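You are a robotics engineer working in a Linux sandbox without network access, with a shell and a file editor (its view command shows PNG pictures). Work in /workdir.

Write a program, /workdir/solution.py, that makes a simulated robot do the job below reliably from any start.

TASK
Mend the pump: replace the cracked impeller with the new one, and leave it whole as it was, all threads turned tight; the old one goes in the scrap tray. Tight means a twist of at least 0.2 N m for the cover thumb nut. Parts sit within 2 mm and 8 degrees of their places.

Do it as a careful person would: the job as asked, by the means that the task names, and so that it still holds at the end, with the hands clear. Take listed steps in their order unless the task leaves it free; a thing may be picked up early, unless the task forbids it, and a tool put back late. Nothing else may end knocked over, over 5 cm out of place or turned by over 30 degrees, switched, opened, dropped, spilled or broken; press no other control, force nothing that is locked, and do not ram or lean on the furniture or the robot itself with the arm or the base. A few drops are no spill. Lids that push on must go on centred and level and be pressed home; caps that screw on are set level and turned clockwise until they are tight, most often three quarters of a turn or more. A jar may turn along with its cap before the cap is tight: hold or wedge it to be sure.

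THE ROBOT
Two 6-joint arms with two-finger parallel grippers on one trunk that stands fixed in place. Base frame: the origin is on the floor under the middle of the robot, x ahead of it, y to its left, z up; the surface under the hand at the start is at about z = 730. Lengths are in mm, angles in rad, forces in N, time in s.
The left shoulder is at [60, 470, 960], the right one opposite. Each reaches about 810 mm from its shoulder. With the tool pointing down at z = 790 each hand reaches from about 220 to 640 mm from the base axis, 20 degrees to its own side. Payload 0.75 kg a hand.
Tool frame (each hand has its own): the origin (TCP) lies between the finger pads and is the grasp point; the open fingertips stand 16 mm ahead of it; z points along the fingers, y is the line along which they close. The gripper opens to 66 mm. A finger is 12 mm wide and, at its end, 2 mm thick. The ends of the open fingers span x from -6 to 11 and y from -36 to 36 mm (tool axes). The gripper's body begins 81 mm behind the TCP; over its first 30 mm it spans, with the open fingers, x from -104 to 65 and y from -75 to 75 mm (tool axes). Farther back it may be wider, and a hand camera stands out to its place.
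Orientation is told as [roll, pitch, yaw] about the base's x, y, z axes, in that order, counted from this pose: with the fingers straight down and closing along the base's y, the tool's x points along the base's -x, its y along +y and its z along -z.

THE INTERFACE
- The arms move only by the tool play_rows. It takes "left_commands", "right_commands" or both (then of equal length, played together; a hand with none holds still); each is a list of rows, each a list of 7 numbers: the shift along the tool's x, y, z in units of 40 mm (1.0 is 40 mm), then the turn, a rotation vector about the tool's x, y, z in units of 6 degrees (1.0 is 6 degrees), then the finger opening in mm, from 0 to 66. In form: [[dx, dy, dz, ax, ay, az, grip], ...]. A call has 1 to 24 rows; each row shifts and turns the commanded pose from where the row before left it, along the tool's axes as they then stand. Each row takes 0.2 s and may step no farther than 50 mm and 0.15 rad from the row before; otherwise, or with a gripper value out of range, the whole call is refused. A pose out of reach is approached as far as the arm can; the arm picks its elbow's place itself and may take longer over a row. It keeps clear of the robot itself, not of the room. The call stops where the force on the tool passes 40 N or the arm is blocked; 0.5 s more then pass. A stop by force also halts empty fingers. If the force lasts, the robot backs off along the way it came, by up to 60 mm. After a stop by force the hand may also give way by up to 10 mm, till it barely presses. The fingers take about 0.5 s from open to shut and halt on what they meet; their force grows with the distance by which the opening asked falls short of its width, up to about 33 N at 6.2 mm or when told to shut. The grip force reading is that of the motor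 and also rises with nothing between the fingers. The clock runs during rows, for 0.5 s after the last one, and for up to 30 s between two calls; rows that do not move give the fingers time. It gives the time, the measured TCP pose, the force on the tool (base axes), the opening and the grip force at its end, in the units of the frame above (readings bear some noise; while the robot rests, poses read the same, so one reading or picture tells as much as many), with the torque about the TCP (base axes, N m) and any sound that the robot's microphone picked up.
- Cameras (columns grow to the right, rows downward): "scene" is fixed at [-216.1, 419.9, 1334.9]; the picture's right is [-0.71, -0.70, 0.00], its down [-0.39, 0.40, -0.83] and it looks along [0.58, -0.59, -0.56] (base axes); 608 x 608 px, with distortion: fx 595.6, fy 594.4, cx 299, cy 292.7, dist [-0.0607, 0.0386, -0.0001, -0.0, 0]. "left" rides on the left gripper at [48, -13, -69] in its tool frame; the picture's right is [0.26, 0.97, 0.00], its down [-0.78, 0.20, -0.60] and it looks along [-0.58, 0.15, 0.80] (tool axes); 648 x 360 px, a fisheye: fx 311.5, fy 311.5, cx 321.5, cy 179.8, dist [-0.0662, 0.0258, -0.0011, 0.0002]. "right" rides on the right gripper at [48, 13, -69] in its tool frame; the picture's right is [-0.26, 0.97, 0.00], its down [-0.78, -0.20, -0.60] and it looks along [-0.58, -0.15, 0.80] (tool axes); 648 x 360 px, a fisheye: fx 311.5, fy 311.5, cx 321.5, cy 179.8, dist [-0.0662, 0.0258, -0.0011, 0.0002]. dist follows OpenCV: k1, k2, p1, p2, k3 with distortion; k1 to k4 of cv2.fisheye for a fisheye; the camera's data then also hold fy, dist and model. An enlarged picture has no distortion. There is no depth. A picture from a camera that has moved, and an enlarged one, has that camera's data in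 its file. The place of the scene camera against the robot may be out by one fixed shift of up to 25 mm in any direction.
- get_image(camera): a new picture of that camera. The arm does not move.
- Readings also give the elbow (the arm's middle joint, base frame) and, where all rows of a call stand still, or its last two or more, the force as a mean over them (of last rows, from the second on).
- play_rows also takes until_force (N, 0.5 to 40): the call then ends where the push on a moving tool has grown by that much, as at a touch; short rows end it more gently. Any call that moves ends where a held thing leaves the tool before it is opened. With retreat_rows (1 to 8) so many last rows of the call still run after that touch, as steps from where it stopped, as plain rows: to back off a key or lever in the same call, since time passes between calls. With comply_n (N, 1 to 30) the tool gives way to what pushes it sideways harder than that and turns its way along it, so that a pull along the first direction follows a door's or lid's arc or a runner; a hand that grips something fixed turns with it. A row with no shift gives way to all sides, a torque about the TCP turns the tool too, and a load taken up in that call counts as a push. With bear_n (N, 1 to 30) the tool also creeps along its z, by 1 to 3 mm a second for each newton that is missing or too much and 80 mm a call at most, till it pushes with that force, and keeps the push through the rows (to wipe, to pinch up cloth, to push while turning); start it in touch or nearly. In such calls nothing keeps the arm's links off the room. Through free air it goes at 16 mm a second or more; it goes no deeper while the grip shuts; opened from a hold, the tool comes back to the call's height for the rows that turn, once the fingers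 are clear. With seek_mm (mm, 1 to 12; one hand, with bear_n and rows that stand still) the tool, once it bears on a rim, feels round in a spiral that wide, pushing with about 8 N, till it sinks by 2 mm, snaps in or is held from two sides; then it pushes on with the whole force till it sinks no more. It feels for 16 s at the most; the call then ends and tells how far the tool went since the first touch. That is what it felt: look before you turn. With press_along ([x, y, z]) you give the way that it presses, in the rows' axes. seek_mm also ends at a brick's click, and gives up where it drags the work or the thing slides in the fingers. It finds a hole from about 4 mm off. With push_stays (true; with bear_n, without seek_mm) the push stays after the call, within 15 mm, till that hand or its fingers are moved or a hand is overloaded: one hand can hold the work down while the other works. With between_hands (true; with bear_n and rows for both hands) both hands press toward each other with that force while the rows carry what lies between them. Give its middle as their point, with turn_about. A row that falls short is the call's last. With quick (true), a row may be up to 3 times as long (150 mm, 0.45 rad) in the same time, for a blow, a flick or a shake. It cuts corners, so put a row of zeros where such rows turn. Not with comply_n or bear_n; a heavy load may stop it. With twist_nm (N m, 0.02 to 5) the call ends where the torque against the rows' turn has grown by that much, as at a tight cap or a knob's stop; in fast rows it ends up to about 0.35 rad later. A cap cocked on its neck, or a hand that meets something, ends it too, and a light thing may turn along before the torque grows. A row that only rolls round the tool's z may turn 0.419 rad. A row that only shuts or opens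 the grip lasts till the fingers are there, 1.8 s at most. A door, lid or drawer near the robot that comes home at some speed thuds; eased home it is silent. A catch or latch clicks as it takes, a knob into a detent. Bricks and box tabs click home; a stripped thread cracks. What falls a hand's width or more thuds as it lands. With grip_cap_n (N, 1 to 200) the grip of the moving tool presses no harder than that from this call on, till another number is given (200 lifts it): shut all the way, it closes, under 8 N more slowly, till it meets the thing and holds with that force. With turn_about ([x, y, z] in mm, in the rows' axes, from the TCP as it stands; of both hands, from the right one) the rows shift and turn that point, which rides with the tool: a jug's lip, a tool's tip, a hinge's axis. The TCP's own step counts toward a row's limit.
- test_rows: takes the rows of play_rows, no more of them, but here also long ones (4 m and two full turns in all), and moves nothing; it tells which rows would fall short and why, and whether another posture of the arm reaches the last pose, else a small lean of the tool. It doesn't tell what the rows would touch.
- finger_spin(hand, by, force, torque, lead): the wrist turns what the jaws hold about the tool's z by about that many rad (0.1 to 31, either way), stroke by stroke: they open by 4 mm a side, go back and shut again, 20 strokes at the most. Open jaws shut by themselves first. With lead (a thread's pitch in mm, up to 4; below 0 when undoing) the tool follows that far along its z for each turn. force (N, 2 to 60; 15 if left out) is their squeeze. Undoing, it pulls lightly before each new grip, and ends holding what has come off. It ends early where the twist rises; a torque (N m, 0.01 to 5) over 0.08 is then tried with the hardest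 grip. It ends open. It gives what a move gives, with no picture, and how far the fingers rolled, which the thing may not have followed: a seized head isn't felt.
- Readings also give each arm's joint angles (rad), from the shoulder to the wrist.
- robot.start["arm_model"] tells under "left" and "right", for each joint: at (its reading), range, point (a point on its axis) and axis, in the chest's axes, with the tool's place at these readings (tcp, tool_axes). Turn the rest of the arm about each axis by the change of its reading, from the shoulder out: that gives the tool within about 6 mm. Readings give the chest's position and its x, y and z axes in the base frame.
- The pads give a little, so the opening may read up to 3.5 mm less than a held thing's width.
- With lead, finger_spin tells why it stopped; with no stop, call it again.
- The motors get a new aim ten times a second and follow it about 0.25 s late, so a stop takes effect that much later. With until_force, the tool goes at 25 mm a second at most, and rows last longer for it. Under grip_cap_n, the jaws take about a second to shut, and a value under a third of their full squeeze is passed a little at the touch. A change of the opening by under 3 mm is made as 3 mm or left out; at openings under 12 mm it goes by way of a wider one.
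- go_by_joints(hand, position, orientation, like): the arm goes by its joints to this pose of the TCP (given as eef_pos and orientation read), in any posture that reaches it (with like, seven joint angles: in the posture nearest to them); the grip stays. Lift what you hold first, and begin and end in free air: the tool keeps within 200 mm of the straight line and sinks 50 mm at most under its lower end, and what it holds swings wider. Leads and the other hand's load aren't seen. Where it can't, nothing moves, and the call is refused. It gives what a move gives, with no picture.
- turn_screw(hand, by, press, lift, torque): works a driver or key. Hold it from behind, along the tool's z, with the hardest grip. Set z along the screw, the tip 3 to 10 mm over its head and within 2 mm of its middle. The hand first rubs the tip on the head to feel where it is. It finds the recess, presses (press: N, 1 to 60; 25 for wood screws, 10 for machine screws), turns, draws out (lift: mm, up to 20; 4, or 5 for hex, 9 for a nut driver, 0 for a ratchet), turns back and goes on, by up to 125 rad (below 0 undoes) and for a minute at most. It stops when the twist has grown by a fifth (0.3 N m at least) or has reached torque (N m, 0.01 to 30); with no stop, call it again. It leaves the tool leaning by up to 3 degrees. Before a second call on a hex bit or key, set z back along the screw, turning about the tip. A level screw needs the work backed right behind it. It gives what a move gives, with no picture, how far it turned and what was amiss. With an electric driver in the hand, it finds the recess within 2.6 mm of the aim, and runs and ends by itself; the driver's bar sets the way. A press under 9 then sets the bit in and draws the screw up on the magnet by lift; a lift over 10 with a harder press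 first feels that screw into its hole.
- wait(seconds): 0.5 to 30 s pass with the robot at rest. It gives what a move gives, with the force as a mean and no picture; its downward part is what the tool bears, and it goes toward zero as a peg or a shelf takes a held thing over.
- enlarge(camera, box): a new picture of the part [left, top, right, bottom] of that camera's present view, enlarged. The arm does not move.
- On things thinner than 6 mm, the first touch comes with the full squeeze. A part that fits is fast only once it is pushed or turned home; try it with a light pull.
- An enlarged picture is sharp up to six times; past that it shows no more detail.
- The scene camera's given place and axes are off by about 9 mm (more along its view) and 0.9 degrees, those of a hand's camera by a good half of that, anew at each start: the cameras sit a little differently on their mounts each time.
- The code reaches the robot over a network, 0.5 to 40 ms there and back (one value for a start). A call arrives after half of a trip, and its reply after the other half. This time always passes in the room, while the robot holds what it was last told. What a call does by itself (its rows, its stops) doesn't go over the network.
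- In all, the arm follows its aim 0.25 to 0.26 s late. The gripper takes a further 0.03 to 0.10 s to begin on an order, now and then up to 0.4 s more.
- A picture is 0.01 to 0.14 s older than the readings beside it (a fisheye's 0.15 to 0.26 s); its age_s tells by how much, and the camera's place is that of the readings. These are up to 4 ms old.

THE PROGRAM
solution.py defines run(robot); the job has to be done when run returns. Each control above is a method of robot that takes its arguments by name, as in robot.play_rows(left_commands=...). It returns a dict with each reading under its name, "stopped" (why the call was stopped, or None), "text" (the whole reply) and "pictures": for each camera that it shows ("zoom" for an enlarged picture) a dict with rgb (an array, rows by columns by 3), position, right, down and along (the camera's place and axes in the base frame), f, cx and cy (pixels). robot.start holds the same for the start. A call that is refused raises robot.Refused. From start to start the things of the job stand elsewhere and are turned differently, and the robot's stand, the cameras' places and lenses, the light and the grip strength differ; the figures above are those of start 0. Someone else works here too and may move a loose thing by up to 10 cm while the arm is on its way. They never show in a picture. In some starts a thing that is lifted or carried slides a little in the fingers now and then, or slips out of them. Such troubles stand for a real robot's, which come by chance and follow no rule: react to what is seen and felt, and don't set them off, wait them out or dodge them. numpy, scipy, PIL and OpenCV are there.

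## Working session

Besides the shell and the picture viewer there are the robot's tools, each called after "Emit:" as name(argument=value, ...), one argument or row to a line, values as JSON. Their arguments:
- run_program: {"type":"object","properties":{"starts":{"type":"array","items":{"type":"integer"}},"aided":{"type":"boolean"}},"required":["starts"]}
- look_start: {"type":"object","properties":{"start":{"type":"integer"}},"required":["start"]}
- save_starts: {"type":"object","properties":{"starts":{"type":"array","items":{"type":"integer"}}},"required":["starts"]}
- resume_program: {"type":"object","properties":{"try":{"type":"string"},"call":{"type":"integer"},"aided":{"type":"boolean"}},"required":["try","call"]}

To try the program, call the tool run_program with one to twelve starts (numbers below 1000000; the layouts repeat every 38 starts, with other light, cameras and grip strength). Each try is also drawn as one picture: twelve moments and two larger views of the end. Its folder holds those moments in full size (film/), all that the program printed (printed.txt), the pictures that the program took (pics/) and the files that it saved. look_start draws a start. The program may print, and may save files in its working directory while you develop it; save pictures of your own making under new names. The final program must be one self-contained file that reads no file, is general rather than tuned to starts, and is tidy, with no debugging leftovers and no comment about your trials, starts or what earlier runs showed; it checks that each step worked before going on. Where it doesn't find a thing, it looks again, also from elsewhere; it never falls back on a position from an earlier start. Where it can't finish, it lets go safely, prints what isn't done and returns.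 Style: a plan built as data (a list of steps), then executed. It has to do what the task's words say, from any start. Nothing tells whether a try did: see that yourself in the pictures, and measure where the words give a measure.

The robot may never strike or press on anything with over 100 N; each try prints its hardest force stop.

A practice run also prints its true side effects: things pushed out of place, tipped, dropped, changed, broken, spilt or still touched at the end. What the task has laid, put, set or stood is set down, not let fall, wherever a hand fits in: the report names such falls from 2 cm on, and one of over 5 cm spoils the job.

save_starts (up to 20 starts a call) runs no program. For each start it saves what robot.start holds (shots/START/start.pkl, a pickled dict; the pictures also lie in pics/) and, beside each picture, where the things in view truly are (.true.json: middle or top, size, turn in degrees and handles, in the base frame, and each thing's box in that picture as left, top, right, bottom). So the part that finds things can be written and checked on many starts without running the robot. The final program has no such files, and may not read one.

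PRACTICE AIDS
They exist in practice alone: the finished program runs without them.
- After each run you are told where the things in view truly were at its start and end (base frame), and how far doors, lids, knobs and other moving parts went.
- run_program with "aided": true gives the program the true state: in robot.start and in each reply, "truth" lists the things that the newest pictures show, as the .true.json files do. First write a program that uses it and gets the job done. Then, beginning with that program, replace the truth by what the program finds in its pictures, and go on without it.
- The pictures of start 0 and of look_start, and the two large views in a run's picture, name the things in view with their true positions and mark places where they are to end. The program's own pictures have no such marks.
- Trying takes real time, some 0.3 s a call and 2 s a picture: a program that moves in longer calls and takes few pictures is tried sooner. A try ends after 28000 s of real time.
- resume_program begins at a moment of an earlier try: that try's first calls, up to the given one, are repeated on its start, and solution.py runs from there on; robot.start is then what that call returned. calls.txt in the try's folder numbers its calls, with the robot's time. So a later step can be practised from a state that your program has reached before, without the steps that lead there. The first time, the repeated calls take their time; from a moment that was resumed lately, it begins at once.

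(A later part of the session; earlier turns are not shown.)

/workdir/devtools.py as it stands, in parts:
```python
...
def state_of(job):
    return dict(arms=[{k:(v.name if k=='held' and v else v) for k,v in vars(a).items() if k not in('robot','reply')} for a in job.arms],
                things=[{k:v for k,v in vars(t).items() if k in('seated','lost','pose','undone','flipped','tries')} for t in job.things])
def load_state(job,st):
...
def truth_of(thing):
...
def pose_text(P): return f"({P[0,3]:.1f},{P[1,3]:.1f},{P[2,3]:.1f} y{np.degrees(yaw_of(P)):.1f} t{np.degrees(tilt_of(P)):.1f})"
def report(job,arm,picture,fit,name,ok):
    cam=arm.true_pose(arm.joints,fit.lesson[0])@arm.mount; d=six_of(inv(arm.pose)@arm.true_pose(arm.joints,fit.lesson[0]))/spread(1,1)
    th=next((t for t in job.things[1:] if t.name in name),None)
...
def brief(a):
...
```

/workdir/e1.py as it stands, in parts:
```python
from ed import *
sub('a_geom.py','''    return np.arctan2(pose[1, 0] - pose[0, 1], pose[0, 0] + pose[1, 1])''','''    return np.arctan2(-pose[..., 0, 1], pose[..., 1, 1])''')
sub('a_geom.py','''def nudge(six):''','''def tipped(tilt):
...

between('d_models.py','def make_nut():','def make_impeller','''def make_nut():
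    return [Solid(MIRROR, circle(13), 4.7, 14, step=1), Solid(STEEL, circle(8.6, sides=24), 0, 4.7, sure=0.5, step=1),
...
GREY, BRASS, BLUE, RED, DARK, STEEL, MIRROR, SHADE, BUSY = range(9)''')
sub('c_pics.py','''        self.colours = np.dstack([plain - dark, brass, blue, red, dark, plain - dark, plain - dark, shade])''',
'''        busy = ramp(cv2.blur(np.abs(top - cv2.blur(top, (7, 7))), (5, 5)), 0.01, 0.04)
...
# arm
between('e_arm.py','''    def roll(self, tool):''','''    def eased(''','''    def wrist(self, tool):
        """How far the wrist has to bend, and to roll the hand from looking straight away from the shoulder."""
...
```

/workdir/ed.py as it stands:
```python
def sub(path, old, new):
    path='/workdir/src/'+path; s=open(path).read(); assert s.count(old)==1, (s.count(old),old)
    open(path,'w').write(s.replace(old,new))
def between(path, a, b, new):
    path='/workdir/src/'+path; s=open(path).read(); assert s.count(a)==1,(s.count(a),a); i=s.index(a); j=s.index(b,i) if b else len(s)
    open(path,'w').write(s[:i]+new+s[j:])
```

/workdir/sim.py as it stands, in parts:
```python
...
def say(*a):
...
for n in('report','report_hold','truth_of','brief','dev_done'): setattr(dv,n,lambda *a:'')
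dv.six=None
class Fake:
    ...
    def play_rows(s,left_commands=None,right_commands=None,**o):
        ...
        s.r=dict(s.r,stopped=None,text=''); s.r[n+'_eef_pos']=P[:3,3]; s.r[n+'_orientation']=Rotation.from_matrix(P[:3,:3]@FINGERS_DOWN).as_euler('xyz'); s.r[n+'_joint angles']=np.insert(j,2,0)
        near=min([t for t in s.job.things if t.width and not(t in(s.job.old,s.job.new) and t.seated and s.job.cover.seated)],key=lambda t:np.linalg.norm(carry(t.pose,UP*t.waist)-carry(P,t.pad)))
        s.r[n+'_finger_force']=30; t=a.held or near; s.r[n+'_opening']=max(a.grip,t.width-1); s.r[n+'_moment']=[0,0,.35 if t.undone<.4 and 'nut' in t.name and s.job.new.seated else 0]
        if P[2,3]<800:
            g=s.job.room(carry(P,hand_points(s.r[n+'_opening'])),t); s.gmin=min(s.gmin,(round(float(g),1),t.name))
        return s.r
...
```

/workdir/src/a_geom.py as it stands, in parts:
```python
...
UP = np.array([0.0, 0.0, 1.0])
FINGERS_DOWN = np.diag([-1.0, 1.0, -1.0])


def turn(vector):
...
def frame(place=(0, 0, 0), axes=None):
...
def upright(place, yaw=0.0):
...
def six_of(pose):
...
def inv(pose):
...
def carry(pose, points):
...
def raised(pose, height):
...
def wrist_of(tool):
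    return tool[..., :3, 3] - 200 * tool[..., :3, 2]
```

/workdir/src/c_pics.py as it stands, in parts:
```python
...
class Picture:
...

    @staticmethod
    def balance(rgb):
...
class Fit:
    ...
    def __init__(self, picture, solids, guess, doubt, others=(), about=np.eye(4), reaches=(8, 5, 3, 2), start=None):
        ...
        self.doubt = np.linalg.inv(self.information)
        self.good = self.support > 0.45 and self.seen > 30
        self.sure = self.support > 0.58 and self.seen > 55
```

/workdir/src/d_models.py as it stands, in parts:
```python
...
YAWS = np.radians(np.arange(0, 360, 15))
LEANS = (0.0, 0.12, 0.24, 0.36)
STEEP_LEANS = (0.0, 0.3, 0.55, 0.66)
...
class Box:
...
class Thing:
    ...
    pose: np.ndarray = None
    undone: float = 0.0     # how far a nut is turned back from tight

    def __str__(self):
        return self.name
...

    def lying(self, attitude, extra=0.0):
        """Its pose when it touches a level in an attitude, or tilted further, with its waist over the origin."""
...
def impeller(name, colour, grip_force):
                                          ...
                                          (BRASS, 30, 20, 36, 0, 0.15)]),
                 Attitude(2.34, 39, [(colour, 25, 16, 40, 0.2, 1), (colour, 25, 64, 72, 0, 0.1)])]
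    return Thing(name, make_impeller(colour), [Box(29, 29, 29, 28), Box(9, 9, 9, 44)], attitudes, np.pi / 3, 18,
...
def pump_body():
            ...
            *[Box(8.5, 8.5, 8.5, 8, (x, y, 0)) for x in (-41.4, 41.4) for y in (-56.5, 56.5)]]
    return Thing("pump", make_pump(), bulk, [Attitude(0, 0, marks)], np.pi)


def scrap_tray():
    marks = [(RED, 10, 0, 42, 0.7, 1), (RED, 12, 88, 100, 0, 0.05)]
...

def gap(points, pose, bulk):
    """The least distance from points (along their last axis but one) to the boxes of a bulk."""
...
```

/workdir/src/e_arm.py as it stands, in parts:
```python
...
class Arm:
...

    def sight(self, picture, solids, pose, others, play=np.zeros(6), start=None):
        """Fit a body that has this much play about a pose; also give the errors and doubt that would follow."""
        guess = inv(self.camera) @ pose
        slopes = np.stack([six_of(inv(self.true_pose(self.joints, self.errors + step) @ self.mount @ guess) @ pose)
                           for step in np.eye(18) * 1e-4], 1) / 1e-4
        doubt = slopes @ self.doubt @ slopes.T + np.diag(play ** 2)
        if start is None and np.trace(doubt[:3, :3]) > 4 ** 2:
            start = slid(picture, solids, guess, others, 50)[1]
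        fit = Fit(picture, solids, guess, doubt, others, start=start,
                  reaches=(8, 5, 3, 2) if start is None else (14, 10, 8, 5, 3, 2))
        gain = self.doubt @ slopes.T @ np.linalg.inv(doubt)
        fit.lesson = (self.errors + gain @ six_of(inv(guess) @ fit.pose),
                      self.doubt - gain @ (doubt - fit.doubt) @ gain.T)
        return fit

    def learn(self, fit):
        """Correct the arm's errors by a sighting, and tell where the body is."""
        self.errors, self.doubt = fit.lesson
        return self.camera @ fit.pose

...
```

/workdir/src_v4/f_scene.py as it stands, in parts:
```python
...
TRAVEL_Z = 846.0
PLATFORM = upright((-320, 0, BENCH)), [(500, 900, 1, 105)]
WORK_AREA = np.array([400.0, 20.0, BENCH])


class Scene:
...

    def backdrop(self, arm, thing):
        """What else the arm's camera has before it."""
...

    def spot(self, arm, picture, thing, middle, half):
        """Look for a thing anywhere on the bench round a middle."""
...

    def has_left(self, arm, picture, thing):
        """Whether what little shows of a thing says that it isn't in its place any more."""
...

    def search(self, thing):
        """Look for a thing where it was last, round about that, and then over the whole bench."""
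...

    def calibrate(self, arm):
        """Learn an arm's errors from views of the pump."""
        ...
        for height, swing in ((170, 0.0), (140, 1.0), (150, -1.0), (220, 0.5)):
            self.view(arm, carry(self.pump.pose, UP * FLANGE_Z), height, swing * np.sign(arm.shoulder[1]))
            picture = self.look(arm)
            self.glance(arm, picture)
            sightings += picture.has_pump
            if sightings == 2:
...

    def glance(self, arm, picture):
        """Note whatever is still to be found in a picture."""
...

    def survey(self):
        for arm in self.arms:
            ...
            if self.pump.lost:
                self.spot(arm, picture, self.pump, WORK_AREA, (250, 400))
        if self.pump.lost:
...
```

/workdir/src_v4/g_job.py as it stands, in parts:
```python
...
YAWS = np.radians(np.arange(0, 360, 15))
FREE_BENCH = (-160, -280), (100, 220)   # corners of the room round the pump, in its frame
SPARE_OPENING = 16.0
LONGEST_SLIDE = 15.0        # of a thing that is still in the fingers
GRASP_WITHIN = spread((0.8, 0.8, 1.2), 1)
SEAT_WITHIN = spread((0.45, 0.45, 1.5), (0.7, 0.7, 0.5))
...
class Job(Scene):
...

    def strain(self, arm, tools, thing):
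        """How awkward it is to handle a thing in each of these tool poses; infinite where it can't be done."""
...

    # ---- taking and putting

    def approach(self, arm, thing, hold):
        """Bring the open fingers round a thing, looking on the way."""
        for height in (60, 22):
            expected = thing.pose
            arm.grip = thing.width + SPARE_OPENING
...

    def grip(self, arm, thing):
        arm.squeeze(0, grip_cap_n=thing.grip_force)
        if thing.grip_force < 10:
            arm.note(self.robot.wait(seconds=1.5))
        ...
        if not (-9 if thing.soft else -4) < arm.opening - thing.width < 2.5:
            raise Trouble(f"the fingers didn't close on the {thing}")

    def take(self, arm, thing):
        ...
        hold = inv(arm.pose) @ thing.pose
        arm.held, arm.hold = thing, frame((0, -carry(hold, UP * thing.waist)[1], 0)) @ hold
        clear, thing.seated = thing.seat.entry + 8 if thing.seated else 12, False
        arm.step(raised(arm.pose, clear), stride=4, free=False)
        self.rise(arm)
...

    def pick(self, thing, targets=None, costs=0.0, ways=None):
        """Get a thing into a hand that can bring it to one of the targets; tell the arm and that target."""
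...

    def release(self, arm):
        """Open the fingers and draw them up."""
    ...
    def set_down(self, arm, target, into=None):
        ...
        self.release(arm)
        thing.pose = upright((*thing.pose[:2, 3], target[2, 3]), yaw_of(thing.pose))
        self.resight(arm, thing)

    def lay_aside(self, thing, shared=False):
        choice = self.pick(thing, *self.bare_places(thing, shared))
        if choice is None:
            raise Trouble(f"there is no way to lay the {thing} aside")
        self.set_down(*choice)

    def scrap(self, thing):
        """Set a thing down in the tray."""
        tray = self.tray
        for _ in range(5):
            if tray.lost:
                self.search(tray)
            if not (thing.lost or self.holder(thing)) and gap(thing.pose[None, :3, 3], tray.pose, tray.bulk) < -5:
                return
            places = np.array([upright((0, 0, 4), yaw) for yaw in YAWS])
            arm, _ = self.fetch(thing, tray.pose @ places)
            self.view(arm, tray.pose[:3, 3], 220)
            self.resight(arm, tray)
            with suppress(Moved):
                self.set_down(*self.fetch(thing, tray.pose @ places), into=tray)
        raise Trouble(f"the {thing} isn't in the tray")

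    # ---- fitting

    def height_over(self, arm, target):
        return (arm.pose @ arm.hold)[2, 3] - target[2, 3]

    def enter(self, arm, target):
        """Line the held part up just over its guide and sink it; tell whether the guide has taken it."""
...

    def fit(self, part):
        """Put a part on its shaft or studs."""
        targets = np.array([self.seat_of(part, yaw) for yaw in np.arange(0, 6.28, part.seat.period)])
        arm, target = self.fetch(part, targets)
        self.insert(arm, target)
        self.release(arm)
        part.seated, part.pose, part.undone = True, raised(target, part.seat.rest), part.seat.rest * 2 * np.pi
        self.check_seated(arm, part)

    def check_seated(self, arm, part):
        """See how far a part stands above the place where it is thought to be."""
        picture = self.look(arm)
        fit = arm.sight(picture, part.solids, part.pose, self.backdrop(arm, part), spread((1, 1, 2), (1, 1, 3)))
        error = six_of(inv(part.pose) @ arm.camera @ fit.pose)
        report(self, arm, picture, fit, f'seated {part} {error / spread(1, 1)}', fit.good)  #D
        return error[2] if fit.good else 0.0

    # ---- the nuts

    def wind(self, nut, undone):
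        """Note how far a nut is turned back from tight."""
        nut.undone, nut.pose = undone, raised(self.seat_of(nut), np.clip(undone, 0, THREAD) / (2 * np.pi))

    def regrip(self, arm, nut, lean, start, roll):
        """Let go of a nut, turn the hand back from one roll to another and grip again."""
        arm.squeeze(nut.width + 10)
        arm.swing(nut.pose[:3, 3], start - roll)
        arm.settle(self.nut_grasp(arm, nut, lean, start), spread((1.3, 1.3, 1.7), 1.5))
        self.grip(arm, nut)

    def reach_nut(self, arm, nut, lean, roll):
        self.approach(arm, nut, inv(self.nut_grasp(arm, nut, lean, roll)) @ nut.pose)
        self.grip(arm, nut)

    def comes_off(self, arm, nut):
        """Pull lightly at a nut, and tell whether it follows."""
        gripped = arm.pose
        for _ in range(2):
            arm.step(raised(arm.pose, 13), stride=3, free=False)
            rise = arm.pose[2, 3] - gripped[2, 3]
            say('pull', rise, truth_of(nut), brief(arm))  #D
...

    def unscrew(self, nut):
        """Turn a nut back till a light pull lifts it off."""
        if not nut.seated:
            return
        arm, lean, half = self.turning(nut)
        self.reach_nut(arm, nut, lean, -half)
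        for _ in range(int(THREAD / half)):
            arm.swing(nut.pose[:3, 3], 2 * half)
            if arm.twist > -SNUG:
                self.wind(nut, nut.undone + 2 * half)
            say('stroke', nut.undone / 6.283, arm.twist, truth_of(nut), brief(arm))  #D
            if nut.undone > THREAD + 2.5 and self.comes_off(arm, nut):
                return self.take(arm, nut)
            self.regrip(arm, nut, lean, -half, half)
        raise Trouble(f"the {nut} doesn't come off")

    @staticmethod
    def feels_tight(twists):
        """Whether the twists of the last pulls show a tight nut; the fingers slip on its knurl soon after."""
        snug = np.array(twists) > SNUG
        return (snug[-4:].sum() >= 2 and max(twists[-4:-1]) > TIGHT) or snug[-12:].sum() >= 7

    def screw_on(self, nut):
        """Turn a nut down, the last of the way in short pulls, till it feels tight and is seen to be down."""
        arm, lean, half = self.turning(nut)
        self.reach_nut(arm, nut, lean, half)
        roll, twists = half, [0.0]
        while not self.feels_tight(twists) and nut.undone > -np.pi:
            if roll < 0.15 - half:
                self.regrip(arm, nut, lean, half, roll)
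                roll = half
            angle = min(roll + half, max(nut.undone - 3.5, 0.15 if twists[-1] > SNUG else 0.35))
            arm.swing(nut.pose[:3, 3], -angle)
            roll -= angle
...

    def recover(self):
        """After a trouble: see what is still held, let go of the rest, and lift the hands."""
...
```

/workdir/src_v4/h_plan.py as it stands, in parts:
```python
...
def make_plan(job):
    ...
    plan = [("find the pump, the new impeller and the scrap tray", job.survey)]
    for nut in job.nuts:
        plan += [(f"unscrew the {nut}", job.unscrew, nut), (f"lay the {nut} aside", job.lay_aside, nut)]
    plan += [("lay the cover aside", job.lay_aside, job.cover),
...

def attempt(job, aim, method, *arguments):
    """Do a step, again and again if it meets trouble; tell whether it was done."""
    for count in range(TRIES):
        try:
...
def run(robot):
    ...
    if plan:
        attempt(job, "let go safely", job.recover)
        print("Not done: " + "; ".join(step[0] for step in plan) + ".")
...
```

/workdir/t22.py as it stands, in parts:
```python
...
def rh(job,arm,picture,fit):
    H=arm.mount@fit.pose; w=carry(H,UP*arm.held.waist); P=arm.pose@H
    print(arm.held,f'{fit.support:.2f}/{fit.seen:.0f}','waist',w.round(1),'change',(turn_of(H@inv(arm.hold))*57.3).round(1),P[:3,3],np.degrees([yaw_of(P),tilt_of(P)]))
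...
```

```bash
cd /workdir && cat > e2.py <<'EOF'
from ed import *
sub('d_models.py','Attitude(2.34, 39','Attitude(2.39, 39')
sub('d_models.py','[Attitude(0, 0, marks)], np.pi)\n\n\ndef scrap','[Attitude(0, FLANGE_Z, marks)], np.pi)\n\n\ndef scrap')
sub('d_models.py','''    undone: float = 0.0     # how far a nut is turned back from tight
''','''    undone: float = 0.0     # how far a nut is turned back from tight
    misses: tuple = ()      # places where it seemed to be, but a closer look didn't show it
''')
sub('d_models.py','''    def lying(self''','''    def wind(self, seat, undone):
        """Note how far it is turned back from tight, which lifts it off its seat by 1 mm a turn."""
        self.undone, self.pose = undone, raised(seat, np.clip(undone / (2 * np.pi), 0, self.seat.rest))

    def lying(self''') if 0 else None

# ---- arm.sight
between('e_arm.py','''    def sight(self''','''    def learn(''','''    def sight(self, picture, solids, pose, others, play=np.zeros(6), start=None):
        """Fit a body that has this much play (base axes) about a pose; also give the errors that would follow."""
        guess, axes = inv(self.camera) @ pose, np.kron(np.eye(2), pose[:3, :3])
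        slopes = np.stack([six_of(inv(self.true_pose(self.joints, self.errors + step) @ self.mount @ guess) @ pose)
                           for step in np.eye(18) * 1e-4], 1) / 1e-4
        doubt = slopes @ self.doubt @ slopes.T + axes.T @ np.diag(play ** 2) @ axes
        fits = [Fit(picture, solids, guess, doubt, others)] if start is None else []
        if not fits or (fits[0].support < 0.75 and np.trace(doubt[:3, :3]) > 4 ** 2):
            start = slid(picture, solids, guess, others, 50)[1] if fits else start
            fits.append(Fit(picture, solids, guess, doubt, others, start=start, reaches=(14, 10, 8, 5, 3, 2)))
        fit = max(fits, key=lambda fit: fit.merit)
        gain = self.doubt @ slopes.T @ np.linalg.inv(doubt)
        fit.errors = self.errors + gain @ six_of(inv(guess) @ fit.pose)
        fit.error_doubt = self.doubt - gain @ (doubt - fit.doubt) @ gain.T
        fit.place = self.true_pose(self.joints, fit.errors) @ self.mount @ fit.pose
        return fit

''')
sub('e_arm.py','''        self.errors, self.doubt = fit.lesson
        return self.camera @ fit.pose''','''        self.errors, self.doubt = fit.errors, fit.error_doubt
        return fit.place''')
sub('c_pics.py','''        self.good = self.support''','''        self.merit = self.support ** 2 * self.seen
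        self.good = self.support''')

# ---- scene
sub('f_scene.py','''    def backdrop(self''','''    def seat(self, part, pose):
        """Note that a part sits in the pump. A nut stands 1 mm higher for each turn that it lacks."""
        local = inv(self.seat_of(part)) @ pose
        part.seated, part.lost = True, False
        part.pose = self.seat_of(part, yaw_of(local) if part.period < np.pi else np.pi * (local[0, 0] < 0))
        self.wind(part, np.clip(local[2, 3], 0, part.seat.rest) * 2 * np.pi)

    def wind(self, part, undone):
        part.undone = undone
        part.pose = upright(self.seat_of(part)[:3, 3] + UP * np.clip(undone / (2 * np.pi), 0, part.seat.rest),
                            yaw_of(part.pose))

    def in_seat(self, part, pose):
        x, y, z = (inv(self.seat_of(part)) @ pose)[:3, 3]
        return np.hypot(x, y) < 3.5 and -2.5 < z < part.seat.rest + 2.5 and tilt_of(pose) < 0.1

    def lose(self, thing, why):
        """Give up a thing's place, so that it is looked for anew."""
        thing.handled |= thing.seated
        thing.lost, thing.seated = True, False
        raise Trouble(f"the {thing} {why}")

    def backdrop(self''')
between('f_scene.py','''    def spot(self''','''    def has_left(''','''    def guesses(self, arm, picture, thing, middle, half):
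        """Groups of poses that a thing may have. What has been handled may have fallen over, or onto the pump."""
        def turns(place, period):
            return [upright(place, yaw_of(thing.pose) + wrap(yaw, period or 1)) for yaw in np.arange(0, period + 0.01, 0.26)]

        if thing.handled:
            for height in np.linspace(0, thing.seat.entry, 3):
                yield turns(self.seat_of(thing)[:3, 3] + UP * height, thing.period)
        for attitude in thing.attitudes if thing.handled else thing.attitudes[:1]:
            places = likely_places(picture, arm.camera, attitude.marks, np.r_[middle[:2], BENCH], half)
            if thing.handled:
                top = carry(self.pump.pose, UP * (FLANGE_Z + 5 * self.cover.seated))
                places += likely_places(picture, arm.camera, [mark for mark in attitude.marks if mark[4]], top, (44, 66), 2)
            lying = thing.lying(attitude)
            for place in places:
                yield [pose @ lying for pose in turns(place, 2 * np.pi if 0 < attitude.tilt < np.pi else thing.period)]

    def match(self, arm, picture, thing, pose, play, start=None):
        """Fit a loose thing as lying flat, or as perched on something if that fits clearly better."""
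        solids, others = self.solids(thing), self.backdrop(arm, thing)
        fit = arm.sight(picture, solids, pose, others, play, start)
        aloft = pose[2, 3] > BENCH + 45
        if thing.handled and (aloft or 0.3 < fit.support < 0.75):
            perched = arm.sight(picture, solids, pose, others, np.hypot(play, PERCH), fit.pose)
            if perched.support > fit.support + (0 if aloft else 0.1) and not self.sunk(thing, perched.place):
                return perched
        return fit

    def sunk(self, thing, pose):
        """Whether a thing in this pose would be inside the bench, its seat or another thing."""
        ground = self.seat_of(thing)[2, 3] if pose[2, 3] > BENCH + 45 else BENCH
        return carry(pose, thing.points)[:, 2].min() < ground - 2.5

    def sightings(self, arm, picture, thing, middle, half):
        """The fits of a thing round a middle, the best first."""
        solids, others, fits = self.solids(thing), self.backdrop(arm, thing), []
        rivals = [other.pose[:3, 3] for other in self.things[3:] if not (other.lost or other is thing or self.holder(other))]
        for poses in self.guesses(arm, picture, thing, middle, half):
            starts = [slid(picture, solids, inv(arm.camera) @ pose, others, 12) for pose in poses]
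            best = np.argmax([score for score, _ in starts])
            fit = self.match(arm, picture, thing, poses[best], spread((15, 15, 0.3), (0.2, 0.2, 15)), starts[best][1])
            report(self, arm, picture, fit, f'spot {thing} {poses[best][:3, 3].round()}', fit.sure)  #D
            if fit.good and all(np.linalg.norm(fit.place[:3, 3] - rival) > 20 for rival in rivals):
                fits.append(fit)
        return sorted(fits, key=lambda fit: -fit.merit)

    def accept(self, arm, thing, fit):
        self.put_at(thing, arm.learn(fit))
        if thing.handled and self.in_seat(thing, thing.pose):
            self.seat(thing, thing.pose)

    def spot(self, arm, picture, thing, middle=WORK_AREA, half=(250, 400)):
        """Note where a thing is if the picture shows that for sure."""
        fits = [fit for fit in self.sightings(arm, picture, thing, middle, half) if fit.sure]
        if fits:
            self.accept(arm, thing, fits[0])
        return bool(fits)

    def resight(self, arm, thing):
        """Take a new look at a thing that is expected under the hand."""
        picture = self.look(arm)
        if thing.seated:
            if not picture.has_pump:
                self.lose(thing, "doesn't show in the pump")
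            return
        fit = self.match(arm, picture, thing, thing.pose, spread((3, 3, 0.3), (0.2, 0.2, 5)))
        report(self, arm, picture, fit, f'resight {thing}', fit.sure)  #D
        if fit.support < 0.7 or not fit.sure:
            others = [other for other in self.sightings(arm, picture, thing, thing.pose[:3, 3], (150, 150)) if other.sure]
            if others and (others[0].support > fit.support + 0.1 or not fit.good):
                fit = others[0]
        if not fit.good:
            thing.misses += (thing.pose[:3, 3],)
            self.lose(thing, "is not where it was")
        self.accept(arm, thing, fit)

''')
between('f_scene.py','''    def search(self''','''    def calibrate(''','''    def find(self, thing):
        """Look for a lost thing where it was last, round about that, and then over the whole bench."""
        if not thing.lost:
            return
        last = np.r_[thing.pose[:2, 3], BENCH]
        views = [(last, 250, swing) for swing in (0, 1.4, -1.4)] if np.any(last != WORK_AREA) else []
        wide = [WORK_AREA + (x, y, 0) for x in (-110, 70) for y in (140, -140)]
        wide.sort(key=lambda point: np.linalg.norm(point - last))
        views += [(point, height, swing) for height, swing in ((350, 0.5), (240, -1.2)) for point in wide]
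        for point, height, swing in views:
            arm, picture = self.inspect(point, height, swing)
            for fit in self.sightings(arm, picture, thing, WORK_AREA, (250, 400))[:3]:
                place = fit.place[:3, 3]
                if sum(np.linalg.norm(place - miss) < 20 for miss in thing.misses) < 2:
                    waist = carry(fit.place, UP * thing.attitudes[0].waist)
                    if self.spot(*self.inspect(waist, 170, swing / 2), thing, place, (50, 50)):
                        return
                    thing.misses += (place,)
        thing.misses = ()
        raise Trouble(f"the {thing} can't be found")

    def inspect(self, point, height, swing=0.0, arm=None):
        """A picture of a point from so high over it, with the arm that took it."""
        arm = arm or self.nearest(point)
        self.view(arm, point, height, swing * np.sign(arm.shoulder[1]))
        return arm, self.look(arm)

''')
between('f_scene.py','''            self.view(arm, carry(self.pump.pose, UP * FLANGE_Z), height''','''            sightings +=''','''            _, picture = self.inspect(carry(self.pump.pose, UP * FLANGE_Z), height, swing, arm)
            for thing in (self.new, self.tray):
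                if thing.lost:
                    self.spot(arm, picture, thing)
''')
between('f_scene.py','''    def glance(''','''    def survey(''','')
between('f_scene.py','''                self.spot(arm, picture, self.pump, WORK_AREA''',None,'''                self.spot(arm, picture, self.pump)
        self.find(self.pump)
        self.pump.lost = True
        arm, picture = self.inspect(carry(self.pump.pose, UP * FLANGE_Z), 190)
        if not self.spot(arm, picture, self.pump, self.pump.pose[:3, 3], (100, 100)):
            raise Trouble("the pump can't be made out")
        yaw = wrap(yaw_of(self.pump.pose), np.pi)
        self.put_at(self.pump, upright((*self.pump.pose[:2, 3], BENCH), yaw if abs(yaw) > 0.2 else 0.0))
        for arm in sorted(self.arms, key=lambda other: other is not arm):
            self.calibrate(arm)
        self.find(self.new)
        self.find(self.tray)
''')
sub('f_scene.py','''WORK_AREA = np.array([400.0, 20.0, BENCH])
''','''WORK_AREA = np.array([400.0, 20.0, BENCH])
PERCH = spread((0, 0, 5), (8, 8, 0))    # the play of a thing that doesn't lie flat
''')
sub('f_scene.py','[(500, 900, 1, 105)]','[Box(500, 900, 1, 105)]')

# ---- job
between('g_job.py','LEANS = (0.0','FREE_BENCH','')
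sub('g_job.py','''SPARE_OPENING = 16.0
''','''SPARE_OPENING = 16.0
STEEPEST = 0.7              # the lean at which the hand's body still clears the bench
''')
between('g_job.py','''    def strain(''','''    # ---- taking and putting''','''    def strain(self, arm, tools, thing, limit=np.inf):
        """How awkward it is to handle a thing in each of these tool poses; infinite where it can't be done."""
        high = tools.copy()
        high[:, 2, 3] = np.maximum(tools[:, 2, 3], TRAVEL_Z + thing.attitudes[0].waist + 11)
        stretch = np.maximum(arm.stretch(tools), arm.stretch(high))
        costs = (np.maximum(stretch - 545, 0) / 15) ** 2 + 0.2 * arm.wrist(tools)[1] ** 2 + 84 * (1 + tools[:, 2, 2])
        able = (costs < limit) & (tilt_of(tools) > np.pi - STEEPEST) & (np.abs(tools[:, 2, 1]) < 0.25)
        able[able] = arm.reaches(tools[able]) & arm.reaches(high[able])
        costs[~able] = np.inf
        if able.any():
            room = self.room(hand_points(thing.width + SPARE_OPENING), tools[able], thing)
            costs[able] += np.where(room < 3, np.inf, np.maximum(25 - room, 0) ** 2 / 40)
        return costs

    def room(self, points, poses, thing):
        """How far the points, carried to each of the poses, are from everything but the thing."""
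        points = points @ poses[:, :3, :3].swapaxes(1, 2) + poses[:, None, :3, 3]
        bodies = [(other.pose, other.bulk) for other in self.things
                  if not (other is thing or other.lost or self.holder(other))]
        return np.min([gap(points, pose, bulk) for pose, bulk in [PLATFORM, *bodies]], 0)

    def choose(self, thing, targets, costs):
        """The best arm, hold and target for a thing, or None."""
        holder, least, best = self.holder(thing), np.inf, None
        grasps = [(0.0, holder, holder.hold)] if holder else []
        for arm in [] if holder else self.arms:
            holds = thing.holds(thing.attitude)
            strains = self.strain(arm, thing.pose @ np.linalg.inv(holds), thing)
            grasps += [(cost, arm, hold) for cost, hold in zip(strains, holds)]
        for cost, arm, hold in sorted(grasps, key=lambda grasp: grasp[0]):
            if cost + np.min(costs) >= least:
                break
            with np.errstate(invalid="ignore"):
                totals = cost + costs + self.strain(arm, targets @ inv(hold), thing, least - cost - costs)
            if totals.min() < least:
                least, best = totals.min(), (arm, hold, targets[totals.argmin()])
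        say('choose', thing, least, best and (best[0].name, pose_text(best[2]), 'leans', np.pi - tilt_of(np.array([thing.pose, best[2]]) @ inv(best[1]))))  #D
        return best

    def bare_places(self, thing, shared):
        """Poses on the free bench near the pump, with their costs. shared: both hands are to reach them."""
        step, margin = (45, 30) if thing.fallen else (15, 10)
        places = [(x, y, 0) for x in range(-140, 90, step) for y in range(-240, 220, step)]
        poses = np.array([upright(place, yaw) for place in places for yaw in YAWS[::2]])
        points = carry(thing.lying(thing.attitude), thing.points)
        spots = (points @ poses[:, :3, :3].swapaxes(1, 2) + poses[:, None, :3, 3])[..., :2]
        inside = np.all((spots > FREE_BENCH[0]) & (spots < FREE_BENCH[1]), (1, 2))
        costs, poses = np.linalg.norm(poses[inside, :3, 3], axis=1) / 80, self.pump.pose @ poses[inside]
        room = self.room(points, poses, thing)
        costs += np.maximum(30 - room, 0) ** 2 / 60
        for arm in self.arms if shared else ():
            costs += (np.maximum(np.linalg.norm(poses[:, :2, 3] - arm.shoulder[:2], axis=1) - 540, 0) / 10) ** 2
        poses, costs = poses[room > margin], costs[room > margin]
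        return self.stages(thing, poses, costs) if thing.fallen else (poses, costs)

    def stages(self, thing, places, costs):
        """Poses on these places that leave a fallen thing nearer upright, or else easier to take by its top."""
        now, poses, totals = thing.attitudes.index(thing.attitude), [], []
        spins = YAWS[::2] if thing.attitude.tilt == np.pi else [0.0]
        for attitude in thing.attitudes[now - 1:now + 1]:
            onward = np.min([self.strain(arm, places @ thing.lying(attitude) @ inv(hold), thing) for arm in self.arms
                             for hold in thing.holds(attitude)[-2:]], 0) if attitude.tilt else 0.0
            for extra in (0.0, 0.13, 0.26, 0.39):
                poses += [places @ thing.lying(attitude, extra) @ upright((0, 0, 0), spin) for spin in spins]
                totals += [costs + np.minimum(onward, 99) + 100 * (attitude.tilt + extra)] * len(spins)
        return np.vstack(poses), np.concatenate(totals)

    def turning(self, nut):
        """The arm that turns a nut, how far it falls short of doing so upright, and half a stroke."""
        arm = self.nearest(nut.pose[:3, 3], free=True)
        stretch = arm.stretch(raised(self.seat_of(nut) @ inv(nut.hold(0, 0)), 30))
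        return (arm, 0.0, FULL_ROLL) if stretch < FULL_STRETCH else (arm, stretch - FULL_STRETCH + 12, 0.7)

    def nut_grasp(self, nut, roll):
        """The tool's pose on a nut that is on its stud: the higher the nut, the deeper it lies in the fingers."""
        arm, short, _ = self.turning(nut)
        seat = self.seat_of(nut)[:3, 3]
        lean = np.arcsin(short / (WRIST + nut.pad[2]) / np.cos(roll)) if short else 0.0
        hold = nut.hold(arm.azimuth(seat) + roll, lean)
        return frame((seat + nut.pose[:3, 3]) / 2 + UP) @ inv(hold)

''')
sub('a_geom.py','''tool[..., :3, 3] - 200 * tool''','''tool[..., :3, 3] - WRIST * tool''')
sub('a_geom.py','''FINGERS_DOWN = np.diag([-1.0, 1.0, -1.0])
''','''FINGERS_DOWN = np.diag([-1.0, 1.0, -1.0])
WRIST = 200.0               # how far the wrist is behind the TCP
''')
sub('g_job.py','''        for height in (60, 22):
''','''        for height in (60 - 40 * (np.pi - tilt_of(thing.pose @ inv(hold))), 22):
''')
sub('g_job.py','''            raise Trouble(f"the fingers didn't close on the {thing}")
''','''            self.lose(thing, "isn't between the fingers")
        thing.misses = ()
''')
sub('g_job.py','''    def grip(self, arm, thing):
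''','''    def grip(self, arm, thing):
        thing.handled = True
''')
sub('g_job.py','''-carry(hold, UP * thing.waist)[1], 0)) @ hold
        clear, thing.seated = thing.seat.entry + 8 if thing.seated else 12, False
''','''-carry(hold, UP * thing.attitude.waist)[1], 0)) @ hold
        clear, thing.seated = thing.seat.entry + 8 if on_pump(thing.pose) else 12, False
''')
sub('f_scene.py','''        aloft = pose[2, 3] > BENCH + 45
        if thing.handled and (aloft or 0.3 < fit.support < 0.75):''','''        if thing.handled and (on_pump(pose) or 0.3 < fit.support < 0.75):''')
sub('f_scene.py','(0 if aloft else 0.1)','(0 if on_pump(pose) else 0.1)')
sub('f_scene.py','if pose[2, 3] > BENCH + 45 else BENCH','if on_pump(pose) else BENCH')
sub('d_models.py','''def gap(points''','''def on_pump(pose):
    return pose[2, 3] > BENCH + 45


def gap(points''')
between('g_job.py','''    def pick(''','''    def release(''','''    def pick(self, thing, targets, costs=0.0):
        """Get a thing into a hand that can bring it to one of the targets; tell the arm and that target."""
        for _ in range(8):
            choice = self.choose(thing, targets, costs)
            if choice is None:
                return None
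            arm, hold, target = choice
            if arm.held:
                return arm, target
            with suppress(Moved):
                self.approach(arm, thing, hold)
                self.grip(arm, thing)
                self.take(arm, thing)
        raise Trouble(f"the {thing} can't be picked up")

    def fetch(self, thing, targets):
        """As pick, but if need be the thing is first stood where either hand can take it anew."""
        self.find(thing)
        choice = self.pick(thing, targets)
        if choice is None:
            self.lay_aside(thing, shared=True)
            choice = self.pick(thing, targets)
        if choice is None:
            raise Trouble(f"no hand can bring the {thing} there")
        return choice

''')
sub('g_job.py','''        thing.pose = upright((*thing.pose[:2, 3], target[2, 3]), yaw_of(thing.pose))
''','''        thing.pose = thing.settled(BENCH + (TRAY_FLOOR if into else 0))
''')
between('g_job.py','''    def lay_aside(''','''    # ---- fitting''','''    def lay_aside(self, thing, shared=False):
        """Stand a thing on the free bench. One that has fallen over is turned upright, stage by stage."""
        self.find(thing)
        for _ in range(6):
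            choice = self.pick(thing, *self.bare_places(thing, shared))
            if choice:
                self.set_down(*choice)
                if not thing.fallen:
                    return
        raise Trouble(f"the {thing} can't be laid aside")

    def scrap(self, thing):
        """Set a thing down in the tray."""
        tray, places = self.tray, np.array([upright((0, 0, TRAY_FLOOR), yaw) for yaw in YAWS])
        for _ in range(5):
            self.find(tray)
            self.find(thing)
            middle = carry(inv(tray.pose) @ thing.pose, UP * 15)
            if not self.holder(thing) and np.all(np.abs(middle) < (45, 35, 35)):
                return
            arm, _ = self.fetch(thing, tray.pose @ places)
            self.view(arm, tray.pose[:3, 3], 220)
            self.resight(arm, tray)
            with suppress(Moved):
                self.set_down(*self.fetch(thing, tray.pose @ places), into=tray)
        raise Trouble(f"the {thing} isn't in the tray")

''')
between('g_job.py','''    def fit(self, part):''','''    def comes_off(''','''    def fit(self, part):
        """Put a part on its shaft or studs."""
        self.find(part)
        if part.seated:
            return
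        targets = np.array([self.seat_of(part, yaw) for yaw in np.arange(0, 6.28, part.seat.period)])
        arm, target = self.fetch(part, targets)
        self.insert(arm, target)
        self.release(arm)
        self.seat(part, raised(target, part.seat.rest))
        self.check_seated(arm, part)

    def check_seated(self, arm, part):
        """See that a part is in its seat, and tell how high it stands there."""
        picture = self.look(arm)
        fit = arm.sight(picture, part.solids, part.pose, self.backdrop(arm, part), spread((1, 1, 2), (1, 1, 3)))
        report(self, arm, picture, fit, f'seated {part} {six_of(inv(part.pose) @ fit.place) / spread(1, 1)}', fit.good)  #D
        if not (fit.good and self.in_seat(part, fit.place)):
            self.lose(part, "doesn't show in its seat")
        return fit.place[2, 3] - self.seat_of(part)[2, 3]

    # ---- the nuts

    def twirl(self, nut, angle):
        """Turn the hand that is at a nut about the stud."""
        arm, short, _ = self.turning(nut)
        if short:
            arm.swing(angle, nut.pad)
        else:
            arm.spin(angle)

    def regrip(self, arm, nut, start, roll):
        """Let go of a nut, turn the hand back from one roll to another and grip again."""
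        arm.squeeze(nut.width + 10)
        self.twirl(nut, start - roll)
        arm.settle(self.nut_grasp(nut, start), spread((1.3, 1.3, 1.7), 1.5))
        self.grip(arm, nut)

    def reach_nut(self, arm, nut, roll):
        self.approach(arm, nut, inv(self.nut_grasp(nut, roll)) @ nut.pose)
        self.grip(arm, nut)

''')
between('g_job.py','''    def unscrew(''','''    @staticmethod''','''    def unscrew(self, nut):
        """Turn a nut back till a light pull lifts it off."""
        arm, _, half = self.turning(nut)
        self.reach_nut(arm, nut, -half)
        for _ in range(int(THREAD / half)):
            self.twirl(nut, 2 * half)
            if arm.twist > -SNUG:
                self.wind(nut, nut.undone + 2 * half)
            say('stroke', nut.undone / 6.283, arm.twist, truth_of(nut), brief(arm))  #D
            if nut.undone > THREAD + 2.5 and arm.opening > nut.width - 2.7 and self.comes_off(arm, nut):
                return self.take(arm, nut)
            self.regrip(arm, nut, -half, half)
        raise Trouble(f"the {nut} doesn't come off")

    def take_off(self, nut):
        self.find(nut)
        if nut.seated:
            self.unscrew(nut)
        self.lay_aside(nut)

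''')
sub('g_job.py','''        """Turn a nut down, the last of the way in short pulls, till it feels tight and is seen to be down."""
        arm, lean, half = self.turning(nut)
        self.reach_nut(arm, nut, lean, half)
''','''        """Turn a nut down, the last of the way in short pulls, till it feels tight and is seen to be down."""
        self.fit(nut)
        arm, _, half = self.turning(nut)
        self.reach_nut(arm, nut, half)
''')
sub('g_job.py','self.regrip(arm, nut, lean, half, roll)','self.regrip(arm, nut, half, roll)')
sub('g_job.py','arm.swing(nut.pose[:3, 3], -angle)','self.twirl(nut, -angle)')
sub('g_job.py','''    def recover(self):''','''    def give_up(self):
        """Set down whatever is still held, and move the hands clear."""
        self.recover()
        for arm in self.arms:
            if arm.held:
                self.set_down(*self.choose_place(arm))
        self.clear_hands()

    def recover(self):'''.replace('self.set_down(*self.choose_place(arm))','self.lay_aside(arm.held)'))
between('h_plan.py','''    for nut in job.nuts:
        plan += [(f"unscrew''','''

def attempt''','''    plan += [(f"unscrew the {nut} and lay it aside", job.take_off, nut) for nut in job.nuts]
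    plan += [("lay the cover aside", job.lay_aside, job.cover),
             ("put the cracked impeller in the scrap tray", job.scrap, job.old),
             ("fit the new impeller", job.fit, job.new),
             ("fit the cover", job.fit, job.cover)]
    plan += [(f"screw the {nut} on tight", job.screw_on, nut) for nut in job.nuts]
    return plan + [("move the hands clear", job.clear_hands)]
''')
sub('h_plan.py','"let go safely", job.recover','"let go safely", job.give_up')
EOF
python e2.py && sed -i "s/('seated','lost','pose','undone','flipped','tries')/('seated','lost','pose','undone','handled','misses')/; s/fit.lesson\[0\]/fit.errors/g; s/arm.held.waist/arm.held.attitude.waist/" devtools.py && sed -i 's/arm.held.waist/arm.held.attitude.waist/' t22.py && sed -i "s/UP\*t.waist/UP*t.attitude.waist/; s/s.job.room(carry(P,hand_points(s.r\[n+'_opening'\])),t)/s.job.room(hand_points(s.r[n+'_opening']),P[None],t)[0]/; s/^dv.six=None/dv.pose_text=lambda P:str(P[:3,3].round())+' t%.2f'%tilt_of(P)/" sim.py && time python sim.py q 0 8 17 7
```

```text
0 [350.  45.] left 0 t=549 smax=590 gap=(14.3, 'left thumb nut') cpu=4 [0.0, 0.0] choices 15 inf []
8 [500.  95.] left 0 t=877 smax=590 gap=(22.0, 'cracked impeller') cpu=12 [0.0, np.float64(41.33197415181576)] choices 18 inf ['new impeller']
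17 [450. -55.] left 0 t=866 smax=590 gap=(18.2, 'left thumb nut') cpu=12 [np.float64(36.914679095592305), 0.0] choices 18 inf ['cracked impeller']
7 [ 450. -105.] left 0 t=544 smax=590 gap=(22.1, 'left thumb nut') cpu=5 [0.0, 0.0] choices 18 inf ['cracked impeller']
real	0m34.900s
user	0m33.163s
sys	0m0.911s
```

```bash
cd /workdir && python - <<'EOF'
from ed import *
sub('g_job.py','stretch - FULL_STRETCH + 12','stretch - FULL_STRETCH + 8')
EOF
python build.py dev steps=3
```

```text
1705 lines
```

Emit:
run_program(
  starts=[58,55],
  aided=true,
)

```text
start 58: the program ran to its end; ended at 834 s after 299 calls; force stops 0; side effects: none; picture: runs/029_start58/film.png
truly, at the start (base frame, mm): new impeller middle [364.0, 32.0, 752.0], turned 149.0 degrees; pump cover middle [500.0, 95.0, 821.0], turned -90.0 degrees; cover thumb nut middle [500.0, 149.0, 822.0], turned -90.0 degrees; cover thumb nut middle [500.0, 41.0, 822.0], turned -90.0 degrees; pump scrap top [490.0, 245.0, 734.0], turned -90.0 degrees; scrap tray middle [490.0, 245.0, 741.0], turned -90.0 degrees; leaflet middle [707.0, 41.0, 856.0], turned -85.0 degrees; black lead boot middle [575.0, -331.0, 754.0], turned 0.0 degrees
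truly, at the end (base frame, mm): new impeller middle [364.0, 32.0, 752.0], turned 149.0 degrees; pump cover middle [500.0, 95.0, 821.0], turned -90.0 degrees; cover thumb nut middle [500.0, 149.0, 822.0], turned -90.0 degrees; cover thumb nut middle [500.0, 41.0, 822.0], turned -90.0 degrees; pump scrap top [490.0, 245.0, 734.0], turned -90.0 degrees; scrap tray middle [490.0, 245.0, 741.0], turned -90.0 degrees; red lead boot middle [575.0, -393.0, 754.0], turned 0.0 degrees; black lead boot middle [575.0, -331.0, 754.0], turned 0.0 degrees; red lead boot middle [575.0, -455.0, 754.0], turned 0.0 degrees
Trying to find the pump, the new impeller and the scrap tray: the pump can't be found.
Trying to find the pump, the new impeller and the scrap tray: the pump can't be found.
Trying to find the pump, the new impeller and the scrap tray: the pump can't be found.
Trying to find the pump, the new impeller and the scrap tray: the pump can't be found.
Trying to find the pump, the new impeller and the scrap tray: the pump can't be found.
Trying to find the pump, the new impeller and the scrap tray: the pump can't be found.
Trying to find the pump, the new impeller and the scrap tray: the pump can't be found.
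Not done: find the pump, the new impeller and the scrap tray; unscrew the left thumb nut and lay it aside; unscrew the right thumb nut and lay it aside.

start 55: the program ran to its end; ended at 495 s after 272 calls; force stops 0; side effects: none; picture: runs/029_start55/film.png
truly, at the start (base frame, mm): new impeller middle [480.0, -230.0, 752.0], turned 3.0 degrees; pump cover middle [450.0, -55.0, 821.0], turned -90.0 degrees; cover thumb nut middle [450.0, -1.0, 822.0], turned -90.0 degrees; cover thumb nut middle [450.0, -109.0, 822.0], turned -90.0 degrees; pump scrap top [440.0, 95.0, 734.0], turned -90.0 degrees; black lead boot middle [525.0, -481.0, 754.0], turned 0.0 degrees; scrap tray middle [440.0, 95.0, 741.0], turned -90.0 degrees; leaflet middle [705.0, -107.0, 856.0], turned -108.0 degrees; red lead boot middle [525.0, -543.0, 754.0], turned 0.0 degrees; black coil lead middle [640.0, -481.0, 752.0]
truly, at the end (base frame, mm): new impeller middle [480.0, -230.0, 752.0], turned 3.0 degrees; pump cover middle [450.0, -55.0, 821.0], turned -90.0 degrees; cover thumb nut middle [342.0, -69.0, 737.0], turned -44.0 degrees; cover thumb nut middle [326.0, -133.0, 737.0], turned 163.0 degrees; pump scrap top [440.0, 95.0, 734.0], turned -90.0 degrees; scrap tray middle [440.0, 95.0, 741.0], turned -90.0 degrees; leaflet middle [705.0, -107.0, 856.0], turned -108.0 degrees; black lead boot middle [525.0, -481.0, 754.0], turned 0.0 degrees
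The pump is mended.
```

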